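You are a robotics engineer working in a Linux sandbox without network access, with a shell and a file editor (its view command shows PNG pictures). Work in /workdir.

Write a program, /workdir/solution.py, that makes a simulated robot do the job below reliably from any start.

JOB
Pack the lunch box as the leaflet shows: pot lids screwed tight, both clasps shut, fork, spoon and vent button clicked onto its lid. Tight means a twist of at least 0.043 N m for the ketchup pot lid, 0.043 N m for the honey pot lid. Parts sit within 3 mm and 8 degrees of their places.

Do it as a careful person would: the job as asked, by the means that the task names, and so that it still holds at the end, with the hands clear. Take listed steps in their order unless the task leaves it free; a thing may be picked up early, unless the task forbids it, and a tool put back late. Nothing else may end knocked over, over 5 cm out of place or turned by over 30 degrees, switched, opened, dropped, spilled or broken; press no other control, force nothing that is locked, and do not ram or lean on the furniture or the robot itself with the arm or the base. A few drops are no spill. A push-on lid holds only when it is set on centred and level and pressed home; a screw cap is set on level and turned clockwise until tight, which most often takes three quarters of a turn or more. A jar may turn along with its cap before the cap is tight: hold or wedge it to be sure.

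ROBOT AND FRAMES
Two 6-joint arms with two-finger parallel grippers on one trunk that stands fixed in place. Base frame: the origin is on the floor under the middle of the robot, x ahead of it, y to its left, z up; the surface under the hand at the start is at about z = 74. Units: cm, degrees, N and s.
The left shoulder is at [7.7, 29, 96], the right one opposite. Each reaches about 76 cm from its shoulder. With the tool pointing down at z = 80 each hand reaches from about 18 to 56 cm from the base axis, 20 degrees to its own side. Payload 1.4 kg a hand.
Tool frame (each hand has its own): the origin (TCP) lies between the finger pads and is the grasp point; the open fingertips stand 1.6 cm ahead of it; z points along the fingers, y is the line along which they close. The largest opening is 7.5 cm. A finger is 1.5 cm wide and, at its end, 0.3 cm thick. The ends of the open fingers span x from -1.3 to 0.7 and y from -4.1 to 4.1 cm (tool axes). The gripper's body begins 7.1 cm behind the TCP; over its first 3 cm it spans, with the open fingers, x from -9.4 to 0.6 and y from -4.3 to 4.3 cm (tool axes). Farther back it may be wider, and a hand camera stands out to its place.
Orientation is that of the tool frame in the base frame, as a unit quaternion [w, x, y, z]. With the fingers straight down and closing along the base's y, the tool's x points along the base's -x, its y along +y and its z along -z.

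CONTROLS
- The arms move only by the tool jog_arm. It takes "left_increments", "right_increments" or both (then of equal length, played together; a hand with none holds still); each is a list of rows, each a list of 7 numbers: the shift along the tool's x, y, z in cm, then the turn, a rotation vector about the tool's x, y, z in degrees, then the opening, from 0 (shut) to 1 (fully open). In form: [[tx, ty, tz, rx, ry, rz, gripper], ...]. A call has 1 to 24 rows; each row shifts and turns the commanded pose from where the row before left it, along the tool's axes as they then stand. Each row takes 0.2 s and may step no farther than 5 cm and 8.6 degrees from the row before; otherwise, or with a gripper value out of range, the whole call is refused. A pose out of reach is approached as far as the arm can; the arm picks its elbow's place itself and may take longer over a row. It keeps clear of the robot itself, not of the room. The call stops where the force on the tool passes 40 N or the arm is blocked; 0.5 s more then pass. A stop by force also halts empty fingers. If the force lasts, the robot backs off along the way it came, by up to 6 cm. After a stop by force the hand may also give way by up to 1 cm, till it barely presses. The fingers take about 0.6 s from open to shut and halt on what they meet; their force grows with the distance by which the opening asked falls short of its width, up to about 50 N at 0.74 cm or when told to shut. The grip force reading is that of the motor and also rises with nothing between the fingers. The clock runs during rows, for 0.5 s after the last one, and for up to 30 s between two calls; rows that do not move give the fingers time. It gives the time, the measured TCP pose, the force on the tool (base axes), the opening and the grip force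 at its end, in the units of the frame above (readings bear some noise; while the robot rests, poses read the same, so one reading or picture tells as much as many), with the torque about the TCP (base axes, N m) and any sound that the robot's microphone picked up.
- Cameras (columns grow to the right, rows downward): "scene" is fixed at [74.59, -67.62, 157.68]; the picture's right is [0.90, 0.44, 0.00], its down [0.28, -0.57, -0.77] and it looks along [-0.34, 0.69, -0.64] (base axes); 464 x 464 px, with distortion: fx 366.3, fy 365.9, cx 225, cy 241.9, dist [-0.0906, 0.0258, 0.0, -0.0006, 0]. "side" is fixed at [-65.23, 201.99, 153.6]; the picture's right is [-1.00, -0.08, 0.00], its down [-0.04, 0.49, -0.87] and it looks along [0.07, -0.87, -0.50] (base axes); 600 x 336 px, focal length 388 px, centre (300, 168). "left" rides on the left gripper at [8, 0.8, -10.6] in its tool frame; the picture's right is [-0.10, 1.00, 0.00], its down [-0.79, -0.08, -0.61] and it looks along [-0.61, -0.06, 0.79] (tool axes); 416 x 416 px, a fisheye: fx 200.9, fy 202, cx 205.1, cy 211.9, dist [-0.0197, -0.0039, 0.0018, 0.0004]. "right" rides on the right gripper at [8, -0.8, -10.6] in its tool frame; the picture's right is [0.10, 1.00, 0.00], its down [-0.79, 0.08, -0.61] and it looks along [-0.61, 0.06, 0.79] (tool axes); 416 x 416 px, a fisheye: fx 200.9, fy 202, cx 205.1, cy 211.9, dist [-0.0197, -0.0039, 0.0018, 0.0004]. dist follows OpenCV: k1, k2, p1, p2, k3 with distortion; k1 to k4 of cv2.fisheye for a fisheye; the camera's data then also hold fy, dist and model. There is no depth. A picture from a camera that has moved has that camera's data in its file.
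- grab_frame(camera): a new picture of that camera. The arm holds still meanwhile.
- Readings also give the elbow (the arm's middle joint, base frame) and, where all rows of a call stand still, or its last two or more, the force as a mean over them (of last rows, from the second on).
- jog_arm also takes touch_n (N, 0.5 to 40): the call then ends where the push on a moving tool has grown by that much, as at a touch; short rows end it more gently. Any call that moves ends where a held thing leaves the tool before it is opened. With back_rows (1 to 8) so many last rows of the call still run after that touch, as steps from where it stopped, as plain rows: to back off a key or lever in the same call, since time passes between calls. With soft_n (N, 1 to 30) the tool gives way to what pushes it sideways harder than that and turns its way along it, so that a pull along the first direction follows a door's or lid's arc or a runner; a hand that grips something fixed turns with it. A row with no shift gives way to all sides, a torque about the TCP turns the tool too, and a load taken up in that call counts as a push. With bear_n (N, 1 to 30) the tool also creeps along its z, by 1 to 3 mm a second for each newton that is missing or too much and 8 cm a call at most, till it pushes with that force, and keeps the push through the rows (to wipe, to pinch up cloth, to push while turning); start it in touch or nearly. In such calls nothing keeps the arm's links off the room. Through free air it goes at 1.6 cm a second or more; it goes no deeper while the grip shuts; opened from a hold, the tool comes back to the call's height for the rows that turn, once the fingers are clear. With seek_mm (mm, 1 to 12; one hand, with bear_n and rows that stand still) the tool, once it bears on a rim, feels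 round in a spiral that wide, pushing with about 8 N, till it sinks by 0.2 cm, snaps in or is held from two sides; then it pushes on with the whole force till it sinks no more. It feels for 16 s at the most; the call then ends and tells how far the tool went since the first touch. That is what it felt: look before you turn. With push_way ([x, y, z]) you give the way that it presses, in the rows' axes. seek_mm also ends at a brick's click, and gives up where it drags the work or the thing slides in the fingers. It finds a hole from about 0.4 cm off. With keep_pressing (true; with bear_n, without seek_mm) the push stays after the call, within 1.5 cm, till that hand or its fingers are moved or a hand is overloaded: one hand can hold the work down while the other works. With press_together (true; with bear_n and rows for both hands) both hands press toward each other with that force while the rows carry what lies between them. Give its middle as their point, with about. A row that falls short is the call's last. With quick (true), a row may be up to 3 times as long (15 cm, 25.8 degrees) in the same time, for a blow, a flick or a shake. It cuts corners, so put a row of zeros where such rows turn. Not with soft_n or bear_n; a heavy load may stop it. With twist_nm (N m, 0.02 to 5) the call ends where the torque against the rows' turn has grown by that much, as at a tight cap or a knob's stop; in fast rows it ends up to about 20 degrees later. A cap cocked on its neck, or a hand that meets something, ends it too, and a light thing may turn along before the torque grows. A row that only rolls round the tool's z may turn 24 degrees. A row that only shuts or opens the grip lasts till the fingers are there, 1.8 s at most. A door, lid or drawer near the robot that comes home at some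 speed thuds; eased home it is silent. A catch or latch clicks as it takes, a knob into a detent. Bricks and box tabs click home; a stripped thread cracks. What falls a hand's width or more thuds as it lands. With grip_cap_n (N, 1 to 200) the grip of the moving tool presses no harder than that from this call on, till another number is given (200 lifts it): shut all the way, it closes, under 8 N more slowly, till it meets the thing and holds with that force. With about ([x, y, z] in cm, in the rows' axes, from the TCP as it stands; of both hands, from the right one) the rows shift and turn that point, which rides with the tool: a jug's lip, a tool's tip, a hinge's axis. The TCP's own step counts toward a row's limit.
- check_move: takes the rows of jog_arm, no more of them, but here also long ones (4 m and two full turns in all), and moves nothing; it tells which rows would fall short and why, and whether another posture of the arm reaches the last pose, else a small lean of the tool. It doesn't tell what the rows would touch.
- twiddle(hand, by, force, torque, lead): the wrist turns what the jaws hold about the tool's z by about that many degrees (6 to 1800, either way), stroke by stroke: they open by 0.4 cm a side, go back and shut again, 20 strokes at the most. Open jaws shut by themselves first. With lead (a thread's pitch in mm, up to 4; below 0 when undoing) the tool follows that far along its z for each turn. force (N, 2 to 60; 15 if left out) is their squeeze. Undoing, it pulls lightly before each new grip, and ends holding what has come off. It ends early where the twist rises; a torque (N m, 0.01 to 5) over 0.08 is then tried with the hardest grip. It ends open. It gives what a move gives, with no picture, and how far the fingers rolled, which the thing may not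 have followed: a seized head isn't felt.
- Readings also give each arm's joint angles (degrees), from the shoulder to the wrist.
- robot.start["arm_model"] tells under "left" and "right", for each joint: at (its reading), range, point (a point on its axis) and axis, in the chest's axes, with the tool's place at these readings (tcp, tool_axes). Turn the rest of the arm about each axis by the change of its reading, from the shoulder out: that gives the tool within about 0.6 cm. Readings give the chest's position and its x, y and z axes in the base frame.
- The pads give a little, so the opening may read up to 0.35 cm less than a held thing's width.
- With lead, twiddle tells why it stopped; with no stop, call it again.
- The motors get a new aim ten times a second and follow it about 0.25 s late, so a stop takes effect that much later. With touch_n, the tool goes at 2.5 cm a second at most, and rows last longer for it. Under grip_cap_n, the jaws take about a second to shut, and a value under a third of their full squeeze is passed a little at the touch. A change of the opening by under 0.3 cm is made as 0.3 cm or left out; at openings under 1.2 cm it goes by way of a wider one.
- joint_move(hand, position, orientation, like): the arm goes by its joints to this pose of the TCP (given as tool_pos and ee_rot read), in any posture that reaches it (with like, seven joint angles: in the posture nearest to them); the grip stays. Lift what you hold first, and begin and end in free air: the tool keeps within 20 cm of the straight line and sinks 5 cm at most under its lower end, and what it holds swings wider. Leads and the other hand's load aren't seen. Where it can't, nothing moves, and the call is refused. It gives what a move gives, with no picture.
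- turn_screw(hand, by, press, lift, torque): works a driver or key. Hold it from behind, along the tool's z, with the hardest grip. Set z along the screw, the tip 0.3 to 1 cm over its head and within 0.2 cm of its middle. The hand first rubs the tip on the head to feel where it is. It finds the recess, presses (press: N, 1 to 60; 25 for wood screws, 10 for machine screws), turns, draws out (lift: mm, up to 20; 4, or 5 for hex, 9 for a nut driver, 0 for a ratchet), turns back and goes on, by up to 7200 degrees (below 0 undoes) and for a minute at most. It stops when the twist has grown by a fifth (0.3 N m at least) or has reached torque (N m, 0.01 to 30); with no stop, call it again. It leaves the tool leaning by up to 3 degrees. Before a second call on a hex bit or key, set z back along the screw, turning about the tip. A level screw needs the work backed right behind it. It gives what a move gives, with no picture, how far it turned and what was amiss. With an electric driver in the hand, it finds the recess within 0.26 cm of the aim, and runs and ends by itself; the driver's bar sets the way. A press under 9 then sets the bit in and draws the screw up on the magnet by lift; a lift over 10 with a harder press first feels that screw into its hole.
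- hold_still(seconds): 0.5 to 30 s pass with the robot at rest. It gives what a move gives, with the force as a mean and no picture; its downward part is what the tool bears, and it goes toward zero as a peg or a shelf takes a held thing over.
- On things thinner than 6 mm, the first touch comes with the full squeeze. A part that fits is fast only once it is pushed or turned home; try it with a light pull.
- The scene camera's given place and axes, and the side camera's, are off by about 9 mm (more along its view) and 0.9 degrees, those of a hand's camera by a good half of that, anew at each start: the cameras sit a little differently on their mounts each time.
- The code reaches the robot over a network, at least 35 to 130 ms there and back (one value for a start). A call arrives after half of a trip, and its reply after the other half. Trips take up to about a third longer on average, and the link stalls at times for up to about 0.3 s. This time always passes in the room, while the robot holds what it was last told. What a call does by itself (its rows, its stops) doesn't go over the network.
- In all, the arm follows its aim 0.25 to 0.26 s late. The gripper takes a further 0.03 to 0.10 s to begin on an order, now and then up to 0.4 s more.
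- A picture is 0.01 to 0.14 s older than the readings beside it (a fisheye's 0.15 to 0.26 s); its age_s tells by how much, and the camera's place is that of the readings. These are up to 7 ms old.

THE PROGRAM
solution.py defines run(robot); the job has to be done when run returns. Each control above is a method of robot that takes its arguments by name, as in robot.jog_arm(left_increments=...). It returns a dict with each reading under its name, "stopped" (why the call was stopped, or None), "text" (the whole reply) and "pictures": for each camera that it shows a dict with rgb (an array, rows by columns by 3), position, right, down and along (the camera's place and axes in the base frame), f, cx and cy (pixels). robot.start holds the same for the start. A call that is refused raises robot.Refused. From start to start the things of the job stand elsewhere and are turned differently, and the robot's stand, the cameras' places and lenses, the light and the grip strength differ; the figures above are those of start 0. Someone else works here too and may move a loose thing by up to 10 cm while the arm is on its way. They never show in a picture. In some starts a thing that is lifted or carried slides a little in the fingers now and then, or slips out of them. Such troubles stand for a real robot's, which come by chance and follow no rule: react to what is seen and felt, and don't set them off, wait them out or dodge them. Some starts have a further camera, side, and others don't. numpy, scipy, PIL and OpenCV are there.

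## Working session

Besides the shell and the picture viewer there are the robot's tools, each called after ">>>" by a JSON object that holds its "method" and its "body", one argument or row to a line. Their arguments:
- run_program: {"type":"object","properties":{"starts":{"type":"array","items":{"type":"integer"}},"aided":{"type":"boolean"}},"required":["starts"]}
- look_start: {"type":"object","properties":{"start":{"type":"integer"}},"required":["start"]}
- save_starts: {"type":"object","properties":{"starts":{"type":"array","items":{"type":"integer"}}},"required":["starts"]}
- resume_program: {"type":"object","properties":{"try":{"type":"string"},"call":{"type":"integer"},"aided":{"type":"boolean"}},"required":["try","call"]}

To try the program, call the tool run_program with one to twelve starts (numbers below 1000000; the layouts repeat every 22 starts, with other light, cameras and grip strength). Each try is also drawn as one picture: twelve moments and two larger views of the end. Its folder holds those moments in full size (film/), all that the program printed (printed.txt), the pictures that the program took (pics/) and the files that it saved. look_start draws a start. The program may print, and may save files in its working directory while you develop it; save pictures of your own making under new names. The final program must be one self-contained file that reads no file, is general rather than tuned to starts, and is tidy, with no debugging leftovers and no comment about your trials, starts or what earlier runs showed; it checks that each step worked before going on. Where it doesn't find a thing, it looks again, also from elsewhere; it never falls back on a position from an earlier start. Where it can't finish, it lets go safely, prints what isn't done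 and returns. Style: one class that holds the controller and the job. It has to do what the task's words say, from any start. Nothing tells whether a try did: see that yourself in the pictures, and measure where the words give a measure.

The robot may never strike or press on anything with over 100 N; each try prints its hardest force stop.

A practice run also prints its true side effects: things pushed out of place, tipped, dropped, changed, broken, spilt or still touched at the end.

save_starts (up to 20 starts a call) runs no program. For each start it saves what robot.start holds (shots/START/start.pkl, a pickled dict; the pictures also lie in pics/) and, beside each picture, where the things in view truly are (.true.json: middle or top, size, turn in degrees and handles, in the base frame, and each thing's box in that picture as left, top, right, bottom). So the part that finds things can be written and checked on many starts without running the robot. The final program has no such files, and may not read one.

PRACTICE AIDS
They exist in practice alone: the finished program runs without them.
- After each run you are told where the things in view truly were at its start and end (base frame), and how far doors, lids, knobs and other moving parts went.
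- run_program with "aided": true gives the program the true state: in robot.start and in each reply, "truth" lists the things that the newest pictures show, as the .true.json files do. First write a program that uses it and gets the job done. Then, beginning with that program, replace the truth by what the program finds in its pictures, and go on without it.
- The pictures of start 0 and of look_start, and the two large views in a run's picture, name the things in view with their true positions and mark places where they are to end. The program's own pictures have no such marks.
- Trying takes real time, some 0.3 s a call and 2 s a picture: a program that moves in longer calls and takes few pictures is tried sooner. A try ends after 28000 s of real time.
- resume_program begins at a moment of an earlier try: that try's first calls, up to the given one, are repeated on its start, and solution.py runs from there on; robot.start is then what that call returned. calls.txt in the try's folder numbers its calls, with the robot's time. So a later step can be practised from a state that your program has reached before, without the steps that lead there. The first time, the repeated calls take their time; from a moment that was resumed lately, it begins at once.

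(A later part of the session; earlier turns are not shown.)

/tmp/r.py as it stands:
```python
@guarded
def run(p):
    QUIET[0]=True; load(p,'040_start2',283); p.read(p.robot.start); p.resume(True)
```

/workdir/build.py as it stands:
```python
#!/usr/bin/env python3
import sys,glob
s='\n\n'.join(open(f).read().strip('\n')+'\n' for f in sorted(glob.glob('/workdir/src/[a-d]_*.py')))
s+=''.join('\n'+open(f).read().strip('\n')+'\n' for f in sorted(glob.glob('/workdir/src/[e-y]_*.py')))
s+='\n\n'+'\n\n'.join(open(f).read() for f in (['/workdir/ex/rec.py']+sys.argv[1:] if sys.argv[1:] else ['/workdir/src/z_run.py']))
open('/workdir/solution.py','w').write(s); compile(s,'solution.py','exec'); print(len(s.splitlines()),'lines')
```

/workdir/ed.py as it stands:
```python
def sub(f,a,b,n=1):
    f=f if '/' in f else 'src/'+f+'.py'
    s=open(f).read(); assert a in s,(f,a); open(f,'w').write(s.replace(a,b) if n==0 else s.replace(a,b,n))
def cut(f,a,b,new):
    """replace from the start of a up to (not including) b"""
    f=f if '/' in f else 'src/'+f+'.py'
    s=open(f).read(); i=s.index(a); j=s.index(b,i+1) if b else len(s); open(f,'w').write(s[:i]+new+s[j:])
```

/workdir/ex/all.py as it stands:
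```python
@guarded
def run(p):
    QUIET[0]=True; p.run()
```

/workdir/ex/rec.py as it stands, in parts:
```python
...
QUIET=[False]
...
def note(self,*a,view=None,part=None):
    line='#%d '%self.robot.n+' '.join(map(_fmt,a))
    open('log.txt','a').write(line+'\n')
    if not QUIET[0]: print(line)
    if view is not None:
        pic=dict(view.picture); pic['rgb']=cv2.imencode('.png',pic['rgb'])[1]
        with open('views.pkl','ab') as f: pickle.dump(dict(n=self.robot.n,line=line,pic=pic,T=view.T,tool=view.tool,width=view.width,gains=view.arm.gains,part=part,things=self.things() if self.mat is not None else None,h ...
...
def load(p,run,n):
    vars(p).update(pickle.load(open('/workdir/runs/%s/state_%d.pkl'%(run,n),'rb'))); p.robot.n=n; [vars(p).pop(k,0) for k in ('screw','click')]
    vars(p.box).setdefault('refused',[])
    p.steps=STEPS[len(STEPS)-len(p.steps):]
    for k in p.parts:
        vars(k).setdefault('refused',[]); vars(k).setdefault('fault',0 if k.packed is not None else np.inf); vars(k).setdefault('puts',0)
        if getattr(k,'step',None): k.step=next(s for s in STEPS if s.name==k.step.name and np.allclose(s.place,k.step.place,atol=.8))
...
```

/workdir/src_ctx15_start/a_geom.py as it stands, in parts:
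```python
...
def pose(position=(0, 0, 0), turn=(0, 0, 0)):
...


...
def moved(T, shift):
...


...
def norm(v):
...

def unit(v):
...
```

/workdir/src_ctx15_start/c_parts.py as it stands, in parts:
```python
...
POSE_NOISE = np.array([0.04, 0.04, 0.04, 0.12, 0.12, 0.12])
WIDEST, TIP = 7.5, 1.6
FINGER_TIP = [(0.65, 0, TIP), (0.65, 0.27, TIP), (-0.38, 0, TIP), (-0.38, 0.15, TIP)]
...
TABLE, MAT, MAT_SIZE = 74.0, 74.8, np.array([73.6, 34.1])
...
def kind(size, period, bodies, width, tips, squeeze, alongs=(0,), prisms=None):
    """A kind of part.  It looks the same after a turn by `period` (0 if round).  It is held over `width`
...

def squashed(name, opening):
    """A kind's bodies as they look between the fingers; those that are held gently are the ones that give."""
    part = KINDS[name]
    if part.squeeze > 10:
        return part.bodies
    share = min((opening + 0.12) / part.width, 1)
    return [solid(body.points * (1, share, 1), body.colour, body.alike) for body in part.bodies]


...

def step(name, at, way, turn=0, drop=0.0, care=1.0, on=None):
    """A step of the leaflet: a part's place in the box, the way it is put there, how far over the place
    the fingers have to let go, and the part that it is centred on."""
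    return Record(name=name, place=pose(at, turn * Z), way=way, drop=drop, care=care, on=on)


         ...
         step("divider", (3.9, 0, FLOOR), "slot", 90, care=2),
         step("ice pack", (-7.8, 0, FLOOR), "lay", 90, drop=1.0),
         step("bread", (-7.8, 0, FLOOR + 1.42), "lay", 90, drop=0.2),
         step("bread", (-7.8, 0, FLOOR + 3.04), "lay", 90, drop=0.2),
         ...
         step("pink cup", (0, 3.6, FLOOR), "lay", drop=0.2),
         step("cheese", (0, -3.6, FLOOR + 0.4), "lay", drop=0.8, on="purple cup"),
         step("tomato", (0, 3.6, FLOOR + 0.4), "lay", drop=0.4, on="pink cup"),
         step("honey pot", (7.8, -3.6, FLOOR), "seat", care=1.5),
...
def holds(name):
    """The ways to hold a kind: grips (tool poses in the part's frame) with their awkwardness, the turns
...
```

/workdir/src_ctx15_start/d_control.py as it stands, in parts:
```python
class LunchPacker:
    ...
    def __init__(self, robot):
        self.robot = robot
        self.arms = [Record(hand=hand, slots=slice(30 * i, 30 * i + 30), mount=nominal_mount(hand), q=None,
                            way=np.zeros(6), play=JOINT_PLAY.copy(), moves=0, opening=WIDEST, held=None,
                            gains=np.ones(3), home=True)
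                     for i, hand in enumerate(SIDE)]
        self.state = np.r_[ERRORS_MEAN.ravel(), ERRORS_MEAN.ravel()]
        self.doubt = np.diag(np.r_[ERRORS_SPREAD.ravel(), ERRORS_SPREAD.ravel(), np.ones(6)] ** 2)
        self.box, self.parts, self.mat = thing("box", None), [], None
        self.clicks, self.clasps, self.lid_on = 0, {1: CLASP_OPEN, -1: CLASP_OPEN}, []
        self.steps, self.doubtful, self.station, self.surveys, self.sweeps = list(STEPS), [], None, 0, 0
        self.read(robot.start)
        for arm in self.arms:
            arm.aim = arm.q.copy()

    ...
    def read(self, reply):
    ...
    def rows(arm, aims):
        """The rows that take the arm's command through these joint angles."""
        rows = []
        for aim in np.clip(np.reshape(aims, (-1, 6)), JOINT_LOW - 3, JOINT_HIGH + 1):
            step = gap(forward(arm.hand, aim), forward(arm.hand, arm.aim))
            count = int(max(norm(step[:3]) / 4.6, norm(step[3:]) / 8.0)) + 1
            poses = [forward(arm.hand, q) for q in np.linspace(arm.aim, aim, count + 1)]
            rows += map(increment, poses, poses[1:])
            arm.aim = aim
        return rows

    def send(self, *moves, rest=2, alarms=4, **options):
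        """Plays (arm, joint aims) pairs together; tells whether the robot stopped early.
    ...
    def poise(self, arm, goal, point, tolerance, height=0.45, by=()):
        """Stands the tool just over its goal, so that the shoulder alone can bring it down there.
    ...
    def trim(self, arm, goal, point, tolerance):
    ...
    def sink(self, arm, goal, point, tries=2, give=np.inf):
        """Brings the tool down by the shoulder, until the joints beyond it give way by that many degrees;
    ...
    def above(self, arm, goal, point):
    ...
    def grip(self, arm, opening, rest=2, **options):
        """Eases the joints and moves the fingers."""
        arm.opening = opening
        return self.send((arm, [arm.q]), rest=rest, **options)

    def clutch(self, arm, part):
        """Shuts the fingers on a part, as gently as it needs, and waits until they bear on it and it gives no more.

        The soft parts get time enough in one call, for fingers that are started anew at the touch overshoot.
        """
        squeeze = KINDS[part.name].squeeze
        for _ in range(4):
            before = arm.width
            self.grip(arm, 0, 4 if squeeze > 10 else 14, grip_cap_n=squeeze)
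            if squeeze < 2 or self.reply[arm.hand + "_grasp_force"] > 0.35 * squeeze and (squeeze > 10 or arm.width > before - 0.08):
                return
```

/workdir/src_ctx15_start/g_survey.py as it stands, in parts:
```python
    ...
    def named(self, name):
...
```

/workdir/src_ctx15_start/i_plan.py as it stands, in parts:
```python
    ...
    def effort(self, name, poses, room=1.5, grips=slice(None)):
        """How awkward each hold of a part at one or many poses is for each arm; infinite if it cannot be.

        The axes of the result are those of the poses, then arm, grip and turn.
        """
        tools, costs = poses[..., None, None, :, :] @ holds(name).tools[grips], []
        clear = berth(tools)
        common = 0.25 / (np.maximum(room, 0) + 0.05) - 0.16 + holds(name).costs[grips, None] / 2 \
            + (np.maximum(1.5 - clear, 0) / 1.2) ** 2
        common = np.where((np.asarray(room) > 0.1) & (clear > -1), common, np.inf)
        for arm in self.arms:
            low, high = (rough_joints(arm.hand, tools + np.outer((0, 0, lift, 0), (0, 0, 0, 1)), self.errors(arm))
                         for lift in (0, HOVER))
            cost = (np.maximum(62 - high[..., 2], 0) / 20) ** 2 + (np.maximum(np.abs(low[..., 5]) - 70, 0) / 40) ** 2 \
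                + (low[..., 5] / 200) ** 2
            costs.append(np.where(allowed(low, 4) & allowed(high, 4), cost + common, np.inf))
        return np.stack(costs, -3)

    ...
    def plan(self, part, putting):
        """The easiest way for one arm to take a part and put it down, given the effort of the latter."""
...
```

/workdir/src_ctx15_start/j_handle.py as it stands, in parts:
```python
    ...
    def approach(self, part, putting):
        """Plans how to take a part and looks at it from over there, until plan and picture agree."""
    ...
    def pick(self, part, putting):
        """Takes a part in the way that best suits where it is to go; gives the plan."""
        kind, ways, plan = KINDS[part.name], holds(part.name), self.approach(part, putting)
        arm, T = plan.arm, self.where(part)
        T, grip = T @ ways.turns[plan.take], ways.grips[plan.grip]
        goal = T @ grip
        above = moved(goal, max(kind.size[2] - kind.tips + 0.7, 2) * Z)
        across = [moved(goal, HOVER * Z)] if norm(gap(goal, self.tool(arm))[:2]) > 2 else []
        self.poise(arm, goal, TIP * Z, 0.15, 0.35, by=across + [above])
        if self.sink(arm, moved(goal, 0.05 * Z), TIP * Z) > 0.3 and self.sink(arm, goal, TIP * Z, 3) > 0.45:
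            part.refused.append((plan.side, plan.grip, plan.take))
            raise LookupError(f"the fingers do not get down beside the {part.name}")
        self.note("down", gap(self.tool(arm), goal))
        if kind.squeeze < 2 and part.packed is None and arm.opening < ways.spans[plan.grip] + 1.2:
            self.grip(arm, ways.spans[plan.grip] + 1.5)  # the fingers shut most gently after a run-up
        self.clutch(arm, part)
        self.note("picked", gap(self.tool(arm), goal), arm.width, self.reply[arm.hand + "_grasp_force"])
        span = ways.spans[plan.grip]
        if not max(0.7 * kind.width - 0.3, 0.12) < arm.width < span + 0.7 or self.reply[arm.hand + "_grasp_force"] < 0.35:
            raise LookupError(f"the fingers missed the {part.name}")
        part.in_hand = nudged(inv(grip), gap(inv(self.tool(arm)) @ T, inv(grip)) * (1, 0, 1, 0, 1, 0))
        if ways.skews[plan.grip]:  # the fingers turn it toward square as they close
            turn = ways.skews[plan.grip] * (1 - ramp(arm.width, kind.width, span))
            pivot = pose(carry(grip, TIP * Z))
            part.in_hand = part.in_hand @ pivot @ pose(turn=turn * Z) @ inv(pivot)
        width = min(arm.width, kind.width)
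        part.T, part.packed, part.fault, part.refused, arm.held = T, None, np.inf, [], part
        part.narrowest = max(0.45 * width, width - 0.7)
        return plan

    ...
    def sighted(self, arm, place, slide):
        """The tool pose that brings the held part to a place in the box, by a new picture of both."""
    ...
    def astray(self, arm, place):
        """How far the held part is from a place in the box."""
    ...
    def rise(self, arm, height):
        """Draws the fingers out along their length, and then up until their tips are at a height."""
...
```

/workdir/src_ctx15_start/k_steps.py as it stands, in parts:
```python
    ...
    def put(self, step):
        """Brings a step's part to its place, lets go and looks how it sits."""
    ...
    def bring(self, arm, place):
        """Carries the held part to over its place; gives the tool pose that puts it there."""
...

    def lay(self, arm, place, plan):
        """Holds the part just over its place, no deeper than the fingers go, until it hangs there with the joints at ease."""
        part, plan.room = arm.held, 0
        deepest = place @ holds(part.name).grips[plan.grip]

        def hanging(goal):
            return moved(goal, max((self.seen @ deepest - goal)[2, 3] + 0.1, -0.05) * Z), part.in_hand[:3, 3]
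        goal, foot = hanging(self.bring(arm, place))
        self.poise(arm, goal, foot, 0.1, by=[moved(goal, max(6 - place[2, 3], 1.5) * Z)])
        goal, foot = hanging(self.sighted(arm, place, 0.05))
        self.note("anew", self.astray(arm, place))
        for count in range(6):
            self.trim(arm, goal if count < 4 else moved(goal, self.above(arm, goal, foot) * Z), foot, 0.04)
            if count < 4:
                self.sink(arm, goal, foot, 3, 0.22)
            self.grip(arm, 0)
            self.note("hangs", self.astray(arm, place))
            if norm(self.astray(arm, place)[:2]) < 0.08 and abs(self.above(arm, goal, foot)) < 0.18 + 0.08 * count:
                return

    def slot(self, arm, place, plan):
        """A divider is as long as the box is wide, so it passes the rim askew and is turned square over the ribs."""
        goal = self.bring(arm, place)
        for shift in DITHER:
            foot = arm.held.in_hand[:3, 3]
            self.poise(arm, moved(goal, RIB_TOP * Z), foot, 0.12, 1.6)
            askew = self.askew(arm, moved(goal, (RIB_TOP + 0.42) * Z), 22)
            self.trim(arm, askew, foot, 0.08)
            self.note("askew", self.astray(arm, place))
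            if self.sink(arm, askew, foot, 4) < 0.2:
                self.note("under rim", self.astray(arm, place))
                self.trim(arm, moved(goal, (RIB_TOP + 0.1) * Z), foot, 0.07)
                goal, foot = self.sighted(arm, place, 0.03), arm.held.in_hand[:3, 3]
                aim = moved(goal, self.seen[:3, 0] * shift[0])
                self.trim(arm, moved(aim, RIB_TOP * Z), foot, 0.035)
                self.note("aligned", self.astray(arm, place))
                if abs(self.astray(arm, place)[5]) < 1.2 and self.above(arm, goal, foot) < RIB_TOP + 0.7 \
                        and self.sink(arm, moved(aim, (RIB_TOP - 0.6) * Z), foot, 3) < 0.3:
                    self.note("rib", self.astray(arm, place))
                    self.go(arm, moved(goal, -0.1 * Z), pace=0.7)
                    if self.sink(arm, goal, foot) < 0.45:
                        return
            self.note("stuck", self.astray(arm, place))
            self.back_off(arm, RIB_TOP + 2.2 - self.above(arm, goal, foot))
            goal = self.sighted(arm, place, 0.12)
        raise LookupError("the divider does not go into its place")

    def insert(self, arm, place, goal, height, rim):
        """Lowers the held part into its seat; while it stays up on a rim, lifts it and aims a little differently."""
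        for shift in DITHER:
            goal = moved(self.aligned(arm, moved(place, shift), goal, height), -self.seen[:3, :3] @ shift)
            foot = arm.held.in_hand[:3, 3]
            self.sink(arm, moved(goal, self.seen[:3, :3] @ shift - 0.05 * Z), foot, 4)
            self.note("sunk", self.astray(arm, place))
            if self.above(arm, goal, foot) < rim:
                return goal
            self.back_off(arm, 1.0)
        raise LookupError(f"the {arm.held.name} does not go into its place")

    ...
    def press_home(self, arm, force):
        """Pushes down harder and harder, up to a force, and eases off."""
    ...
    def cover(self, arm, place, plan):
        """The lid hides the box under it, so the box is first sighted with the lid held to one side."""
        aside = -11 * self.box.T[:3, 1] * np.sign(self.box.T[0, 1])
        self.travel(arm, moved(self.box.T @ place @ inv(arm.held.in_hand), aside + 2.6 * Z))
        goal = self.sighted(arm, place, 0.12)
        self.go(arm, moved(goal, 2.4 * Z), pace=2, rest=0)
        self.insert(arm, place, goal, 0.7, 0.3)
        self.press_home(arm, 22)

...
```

```bash
cd /workdir && python3 - <<'E'
from ed import *
sub('src/d_control.py','''gains=np.ones(3), home=True)''','''gains=np.ones(3), home=True, eased=False)''')
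sub('src/d_control.py','''            arm.aim = aim
        return rows''','''            arm.aim, arm.eased = aim, False
        return rows''')
sub('src/d_control.py','''        """Eases the joints and moves the fingers."""
        arm.opening = opening
        return self.send((arm, [arm.q]), rest=rest, **options)
''','''        """Moves the fingers, with the joints eased so that they stay put."""
        arm.opening = opening
        self.send((arm, [] if arm.eased else [arm.q]), rest=rest + arm.eased, **options)
        arm.eased = True

    def pace_off(self, arm, bite):
        """Gently shutting fingers go in strides; sets the opening so that one stride ends at this width.

        A stride that ended at the very touch would be followed by a whole one more.
        """
        wanted = bite + STRIDE * max(round((arm.opening - bite) / STRIDE), 1)
        order = wanted - 0.03
        for _ in range(3):
            self.grip(arm, order + 0.6, 1)
            self.grip(arm, order)
            if abs(arm.width - wanted) < 0.028:
                return
            order += wanted - arm.width
''')
sub('src/j_handle.py','''        if kind.squeeze < 2 and part.packed is None and arm.opening < ways.spans[plan.grip] + 1.2:
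            self.grip(arm, ways.spans[plan.grip] + 1.5)  # the fingers shut most gently after a run-up
''','')
sub('src/j_handle.py','''        self.poise(arm, goal, TIP * Z, 0.15, 0.35, by=across + [above])
''','''        if part.name in BITES:
            self.pace_off(arm, BITES[part.name])
        self.poise(arm, goal, TIP * Z, 0.15, 0.35, by=across + [above])
''')
sub('src/c_parts.py','WIDEST, TIP = 7.5, 1.6','WIDEST, TIP, STRIDE = 7.5, 1.6, 0.31')
sub('src/c_parts.py','''

def squashed(''','''BITES = {"bread": 3.36, "cheese": 3.13, "tomato": 2.84}  # openings that hold the soft food without a dent


def squashed(''')
sub('src/c_parts.py','''def step(name, at, way, turn=0, drop=0.0, care=1.0, on=None):
    """A step of the leaflet: a part's place in the box, the way it is put there, how far over the place
    the fingers have to let go, and the part that it is centred on."""
    return Record(name=name, place=pose(at, turn * Z), way=way, drop=drop, care=care, on=on)''','''def step(name, at, way, turn=0, drop=0.0, creep=0.0, care=1.0, on=None):
    """A step of the leaflet: a part's place in the box, the way it is put there, how far over the place the
    fingers have to let go, how far along the tool's x it creeps from where it shows between them,
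    and the part that it is centred on."""
    return Record(name=name, place=pose(at, turn * Z), way=way, drop=drop, creep=creep, care=care, on=on)''')
sub('src/c_parts.py','90, drop=1.0)','90, drop=1.0, creep=0.04)')
sub('src/c_parts.py','drop=0.2)','drop=0.2, creep=0.09)',0)
sub('src/c_parts.py','drop=0.8, on=','drop=0.85, creep=-0.06, on=')
sub('src/c_parts.py','drop=0.4, on=','drop=0.4, creep=0.09, on=')
cut('src/k_steps.py','    def lay(self','    def slot(self','''    def lay(self, arm, place, plan):
        """Holds the part just over its place, no deeper than the fingers go, until it hangs there with the joints at ease."""
        part, plan.room = arm.held, max(plan.room - 0.3, 0)
        deepest = place @ holds(part.name).grips[plan.grip]
        place = moved(place, -part.step.creep * unit(deepest[:3, 0] * (1, 1, 0)))

        def hanging(goal):
            return moved(goal, max((self.seen @ deepest - goal)[2, 3] + 0.1, -0.05) * Z), part.in_hand[:3, 3]
        goal, foot = hanging(self.bring(arm, place))
        self.poise(arm, goal, foot, 0.1, by=[moved(goal, max(6 - place[2, 3], 1.5) * Z)])
        goal, foot = hanging(self.sighted(arm, place, 0.05))
        self.note("anew", self.astray(arm, place))
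        for count in range(12):
            sinking = count < 4 or self.above(arm, goal, foot) > 0.5
            self.trim(arm, goal if sinking else moved(goal, self.above(arm, goal, foot) * Z), foot, 0.04 + 0.004 * count)
            if sinking:
                self.sink(arm, goal, foot, 3, 0.22)
            self.grip(arm, 0)
            self.note("hangs", self.astray(arm, place))
            if norm(self.astray(arm, place)[:2]) < 0.08 + 0.01 * count and abs(self.above(arm, goal, foot)) < 0.18 + 0.08 * count:
                return

''')
sub('src/k_steps.py','''        self.insert(arm, place, goal, 0.7, 0.3)
        self.press_home(arm, 22)''','''        for _ in range(4):
            goal = self.insert(arm, place, goal, 0.7, 0.3)
            if norm(self.astray(arm, place)[:2]) < 0.19:  # on the rim it stands hardly higher than in it
                break
        self.press_home(arm, 22)''')
sub('src/i_plan.py','np.maximum(62 - high[..., 2], 0) / 20','np.maximum(65 - high[..., 2], 0) / 20')
E
grep -n "self.grip(" src/*.py | grep -v "^src/d_control"; cat ed.py
```

```text
src/j_handle.py:208:        self.grip(arm, max(KINDS[part.name].width + 0.25 + min(room, 1.0), arm.width + 0.38, 1.25))
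src/j_handle.py:213:            self.grip(arm, arm.width - 0.2)
src/k_steps.py:143:            self.grip(arm, 0)
src/k_steps.py:202:                self.grip(arm, KINDS[lid.name].width + 0.6)
src/l_job.py:12:                self.grip(arm, min(arm.width + 0.6, WIDEST))
def sub(f,a,b,n=1):
    f=f if '/' in f else 'src/'+f+'.py'
    s=open(f).read(); assert a in s,(f,a); open(f,'w').write(s.replace(a,b) if n==0 else s.replace(a,b,n))
def cut(f,a,b,new):
    """replace from the start of a up to (not including) b"""
    f=f if '/' in f else 'src/'+f+'.py'
    s=open(f).read(); i=s.index(a); j=s.index(b,i+1) if b else len(s); open(f,'w').write(s[:i]+new+s[j:])
```

```bash
cd /workdir && python3 - <<'E'
from ed import *
sub('k_steps','''        for _ in range(4):
            goal = self.insert(arm, place, goal, 0.7, 0.3)
            if norm(self.astray(arm, place)[:2]) < 0.19:  # on the rim it stands hardly higher than in it
                break
''','''        self.insert(arm, place, goal, 0.7, 0.3, 0.19)  # on the rim it stands hardly higher than in it
''')
sub('k_steps','''height, rim):
        """Lowers the held part into its seat; while it stays up on a rim, lifts it and aims a little differently."""''','''height, rim, aside=np.inf):
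        """Lowers the held part into its seat; while it stays up on a rim or drifts aside, lifts it and aims anew."""''')
sub('k_steps','''            if self.above(arm, goal, foot) < rim:
''','''            if self.above(arm, goal, foot) < rim and norm(self.astray(arm, moved(place, shift))[:2]) < aside:
''')
sub('ex/rec.py',"    vars(p.box).setdefault('refused',[])","    vars(p.box).setdefault('refused',[]); [vars(a).setdefault('eased',False) for a in p.arms]")
E
cat ex/r.py; grep SAVED runs/054_start41/log.txt | head -3; grep SAVED runs/054_start40/log.txt | head -2
cat > ex/g5.py <<'E'
@guarded
def run(p):
    QUIET[0]=True; load(p,'RUN',NN); p.read(p.robot.start)
    for name,n in (('tomato',60),('cheese',14),('bread',14)):
        part=p.named(name)[0]; ways=holds(name)
        plan=p.approach(part,np.zeros((2,len(ways.grips),1))); arm=plan.arm; wide=arm.opening
        goal=part.T@ways.tools[plan.grip,plan.take]
        p.poise(arm,goal,TIP*Z,.15,.35,by=[moved(goal,2*Z)]); p.sink(arm,goal,TIP*Z,4); o=[]
        for k in range(n):
            arm.opening=BITES[name]+STRIDE*(6,6,3,2)[k%4]; n0=p.robot.n
            p.grip(arm,arm.opening,1,grip_cap_n=200)
            p.pace_off(arm,BITES[name]); a=arm.width; arm.eased=False
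            p.clutch(arm,part)
            o.append('%.2f%s>%.2f/%.1f'%(a,'*'*((p.robot.n-n0-4)//2),arm.width,p.reply[arm.hand+'_grasp_force']))
        print(name,' '.join(o))
        p.grip(arm,wide); p.rise(arm,MAT+8)
E
```

```text
@guarded
def run(p):
    QUIET[0]=True; load(p,'RUN',NN); p.read(p.robot.start); p.resume(True)
#66 SAVED survey
#190 SAVED box
#226 SAVED divider
#65 SAVED survey
#288 SAVED box
```

```bash
cd /workdir && sed "s/RUN/054_start41/; s/NN/66/" ex/g5.py > /tmp/r.py && ./build.py /tmp/r.py
```

```text
2314 lines
```

>>> {"method": "resume_program", "body": {
  "try": "054_start41",
  "call": 66,
  "aided": false
}}

```text
start 41: the program ran to its end; ended at 1089 s after 616 calls; force stops 0; side effects: lunch tomato broken; picture: runs/055_start41/film.png
truly, at the start (base frame, cm): lunch box middle [54.5, 7.2, 77.6], turned -90.0 degrees; divider middle [54.9, -13.1, 77.5], turned -90.0 degrees; divider middle [54.9, -17.5, 77.5], turned -90.0 degrees; ice pack middle [47.7, -23.5, 75.5], turned 94.0 degrees; egg bread finger middle [31.3, -30.5, 75.4], turned -141.0 degrees; egg bread finger middle [46.8, -30.8, 75.3], turned 92.0 degrees; pink snack cup middle [35.0, -1.2, 76.1], turned -90.0 degrees; purple snack cup middle [32.1, 7.6, 76.1], turned 170.0 degrees; cherry tomato middle [42.6, -11.3, 76.2], turned -90.0 degrees; round cheese middle [28.6, -16.8, 75.5], turned -160.0 degrees; ketchup pot middle [34.5, 15.3, 76.5], turned -90.0 degrees; honey pot middle [31.2, 24.9, 76.5], turned -106.0 degrees; lunch box lid middle [51.1, 35.7, 76.2], turned 0.0 degrees; ketchup pot lid middle [33.8, 30.8, 75.4], turned -90.0 degrees; honey pot lid middle [35.3, 43.0, 75.4], turned 111.0 degrees; lunch fork middle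 [42.3, 15.2, 75.3], turned -90.0 degrees
truly, at the end (base frame, cm): lunch box middle [54.5, 7.2, 77.6], turned -90.0 degrees; divider middle [54.9, -13.1, 77.5], turned -90.0 degrees; divider middle [54.9, -17.5, 77.5], turned -90.0 degrees; ice pack middle [47.7, -23.5, 75.5], turned 94.0 degrees; egg bread finger middle [31.1, -30.6, 75.4], turned -141.0 degrees; egg bread finger middle [46.8, -30.9, 75.3], turned 92.0 degrees; pink snack cup middle [35.0, -1.2, 76.1], turned -90.0 degrees; purple snack cup middle [32.1, 7.6, 76.1], turned 170.0 degrees; cherry tomato middle [42.5, -10.2, 76.2], turned -94.0 degrees; round cheese middle [28.4, -16.7, 75.5], turned -161.0 degrees; ketchup pot middle [34.5, 15.3, 76.5], turned -90.0 degrees; honey pot middle [31.2, 24.9, 76.5], turned -106.0 degrees; lunch box lid middle [51.1, 35.7, 76.2], turned 0.0 degrees; ketchup pot lid middle [33.8, 30.8, 75.4], turned -90.0 degrees; honey pot lid middle [35.3, 43.0, 75.4], turned 111.0 degrees; lunch fork middle [42.3, 15.2, 75.3], turned -90.0 degrees
tomato 4.70>2.83/1.2 4.73**>2.86/0.9 3.75>2.80/2.1 3.50**>2.83/1.2 4.73**>2.86/0.8 4.65**>2.80/2.4 3.78*>2.52/4.2 3.42**>2.52/4.4 4.70>2.55/3.1 4.65**>2.52/4.0 3.72**>2.52/4.5 3.42**>2.52/4.4 4.70>2.55/2.4 4.65**>2.55/3.6 3.75>2.52/3.4 3.42**>2.55/2.5 4.65**>2.52/3.4 4.73**>2.58/2.2 3.78>2.52/3.0 3.42**>2.55/1.6 4.65**>2.27/1.0 4.68>1.68/4.3 3.78>1.74/3.5 3.44>0.00/39.1 4.68>0.00/38.9 4.68>0.00/15.3 3.81**>0.00/8.9 3.50**>0.00/28.9 4.65**>0.00/39.3 4.68>0.00/15.9 3.81**>0.00/29.2 3.50**>0.00/29.5 4.73**>0.00/24.2 4.68>0.00/38.5 3.81**>0.00/28.5 3.50**>0.00/9.8 4.73**>0.00/5.4 4.65**>0.00/17.1 3.81**>0.00/28.6 3.50**>0.00/9.9 4.65**>0.00/38.4 4.68>0.00/36.0 3.81**>0.00/9.6 3.50**>0.00/28.9 4.68>0.00/38.7 4.68>0.00/16.0 3.81**>0.00/9.2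 3.50**>0.00/9.7 4.68>0.00/37.6 4.73**>0.00/25.3 3.81**>0.00/29.0 3.50**>0.00/28.8 4.65**>0.00/20.4 4.68>0.00/38.7 3.81**>0.00/9.2 3.50**>0.00/30.0 4.68>0.00/38.9 4.65**>0.00/21.2 3.81**>0.00/28.7 3.50**>0.00/29.0
cheese 5.04**>3.08/5.1 4.98>3.14/2.5 4.12**>3.08/5.9 3.78**>3.14/2.1 4.93**>3.14/1.0 5.04**>3.08/4.8 4.09**>3.14/2.4 3.84**>3.14/0.4 5.04**>3.08/4.8 4.98>3.08/5.3 4.09**>3.14/2.1 3.84**>3.14/1.3 5.04**>3.08/5.9 4.98>3.14/1.8
bread 5.24>3.36/1.0 5.24*>3.39/1.6 4.28>3.33/1.6 3.92**>3.36/1.1 5.24*>3.36/1.6 5.18**>3.33/1.7 4.31*>3.36/1.3 4.06**>3.39/1.1 5.18**>3.33/1.9 5.21>3.36/1.3 4.37**>3.39/1.5 3.98>3.25/2.2 5.24*>3.36/0.9 5.18**>3.33/1.8
```

```bash
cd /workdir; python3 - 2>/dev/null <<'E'
import glob,re,numpy as np
for d in sorted(glob.glob('runs/05[234]_*')):
    cur=None; o={}
    for l in open(d+'/log.txt'):
        m=re.match(r'#(\d+) PLAN (.*) (left|right) \S+ (\S+)',l)
        if m: cur=m[2]; h=m[3][0]; pit=m[4]
        m=re.match(r'#(\d+) picked \[(.*)\] (\S+) (\S+)',l)
        if m and cur in('divider','ice pack','tomato','cheese','honey pot') : o.setdefault(cur,[]).append('%s%s/%.0f'%(h,m[3],float(m[4]))+('(z%s)'%m[2].split()[2] if cur=='tomato' else ''))
    print(d[6:8],d[-2:],' | '.join(' '.join(o.get(k,[])[:2]) for k in ('divider','ice pack','honey pot','cheese','tomato')).replace('0.','.'))
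E
```

```text
52 t0 r.32/32 r.35/30 | r4.17/19 | l4.03/10 | l3.11/6 | r2.87/1(z.16) l2.94/0(z.46)
52 t1 r.32/28 r.32/33 | r4.14/14 r4.16/16 | l4.01/11 r4.01/14 | l3.14/3 l3.15/6 | r2.47/5(z.11)
52 t3 r.32/40 r.32/32 | r4.31/20 l4.16/19 | r3.97/14 | r3.21/5 r3.06/3 | r2.89/2(z.11)
52 t4 r.31/33 r.34/34 | r4.15/16 | r3.97/10 | r3.07/4 r3.07/6 | r2.79/5(z.17) r2.88/2(z.14)
52 t5 r.33/32 r.33/31 | r4.18/10 |  | r3.15/3 | 
52 t6 r.33/31 r.33/32 | r4.18/16 | l4.00/10 l4.00/15 | r3.11/6 | r2.66/6(z.06)
52 t7 r.34/30 r.32/30 | r4.16/15 | r4.02/11 | r3.12/5 r3.16/4 | r2.78/3(z-.02) r2.74/4(z.28)
52 t8 r.32/53 r.32/33 | r4.16/10 r4.16/12 | r4.00/10 r4.04/10 | r3.12/4 | r2.64/5(z.43)
53 24 r.31/30 r.31/29 | r4.13/16 r4.13/11 | r4.02/11 | r3.08/3 | r2.92/1(z.25)
53 31 r.34/32 r.34/31 | r4.14/21 | l4.03/12 | l3.08/4 r3.12/6 | r2.93/1(z.14)
53 32 r.33/30 r.33/30 | r4.16/19 | l3.98/8 | l3.15/5 l3.15/5 | r2.90/1(z.02)
53 33 r.33/30 r.33/30 | r4.16/17 | r4.00/13 r4.03/10 | r3.12/3 | r2.84/2(z.27)
53 34 r.35/19 r.34/32 | r4.15/20 | r4.01/12 | l.00/0 r3.14/6 | r2.87/1(z.06) l2.73/4(z.10)
53 35 r.33/32 r.33/29 | r4.16/15 | l3.99/8 | l3.14/3 | r2.74/4(z.16) r2.84/1(z.13)
53 36 r.32/31 r.32/31 | r4.16/9 | r4.03/9 | l3.15/1 | r2.85/3(z.17) r2.76/5(z.18)
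53 37 r.32/55 r.34/31 | r4.15/9 r4.15/10 | l4.00/11 l4.02/11 | r3.13/6 | r2.86/1(z.10)
54 38 r.34/31 r.34/31 | r4.14/19 | r3.99/9 | r3.12/4 | r2.85/1(z-.06)
54 39 r.32/31 r.32/31 | r4.28/18 r4.14/18 | l3.98/11 | r3.13/4 | r2.85/2(z.27)
54 40 r.30/57 r.34/34 | r4.16/17 | l4.02/14 | r3.14/6 | r2.90/2(z.33) r2.59/6(z.16)
54 41 r.34/31 r.34/31 | r4.12/17 r4.12/18 | l4.00/12 | r3.14/3 | r2.46/5(z.15) r2.58/2(z.12)
54 42 r.32/30 r.32/32 | r4.12/19 | r4.01/9 | r3.17/1 | r2.74/4(z.02)
54 43 r.32/32 r.35/29 | r4.16/20 | l3.97/10 | l3.10/6 l3.07/5 | r2.75/3(z.15)
54 44 r.32/31 r.34/31 | r4.15/19 | l4.00/10 | l3.16/4 | r2.84/3(z-.11) l2.87/0(z.11)
54 45 r.34/29 r.34/29 | r4.15/16 | l4.01/11 r4.01/11 | r3.16/2 r3.09/6 | r2.92/1(z.24)
```

```bash
cd /workdir && python3 - <<'E'
from ed import *
sub('c_parts','{"bread": 3.36, "cheese": 3.13, "tomato": 2.84}','{"bread": 3.25, "cheese": 3.08, "tomato": 2.78}')
sub('d_control','''< 0.028:
                return
            order += wanted - arm.width''','''< 0.035:
                return
            order += 0.6 * (wanted - arm.width)''')
sub('j_handle','''            self.pace_off(arm, BITES[part.name])
''','''            self.pace_off(arm, BITES[part.name])
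            self.note("paced", arm.width, (arm.width - BITES[part.name]) / STRIDE)
''')
E
./build.py ex/all.py
```

```text
2302 lines
```

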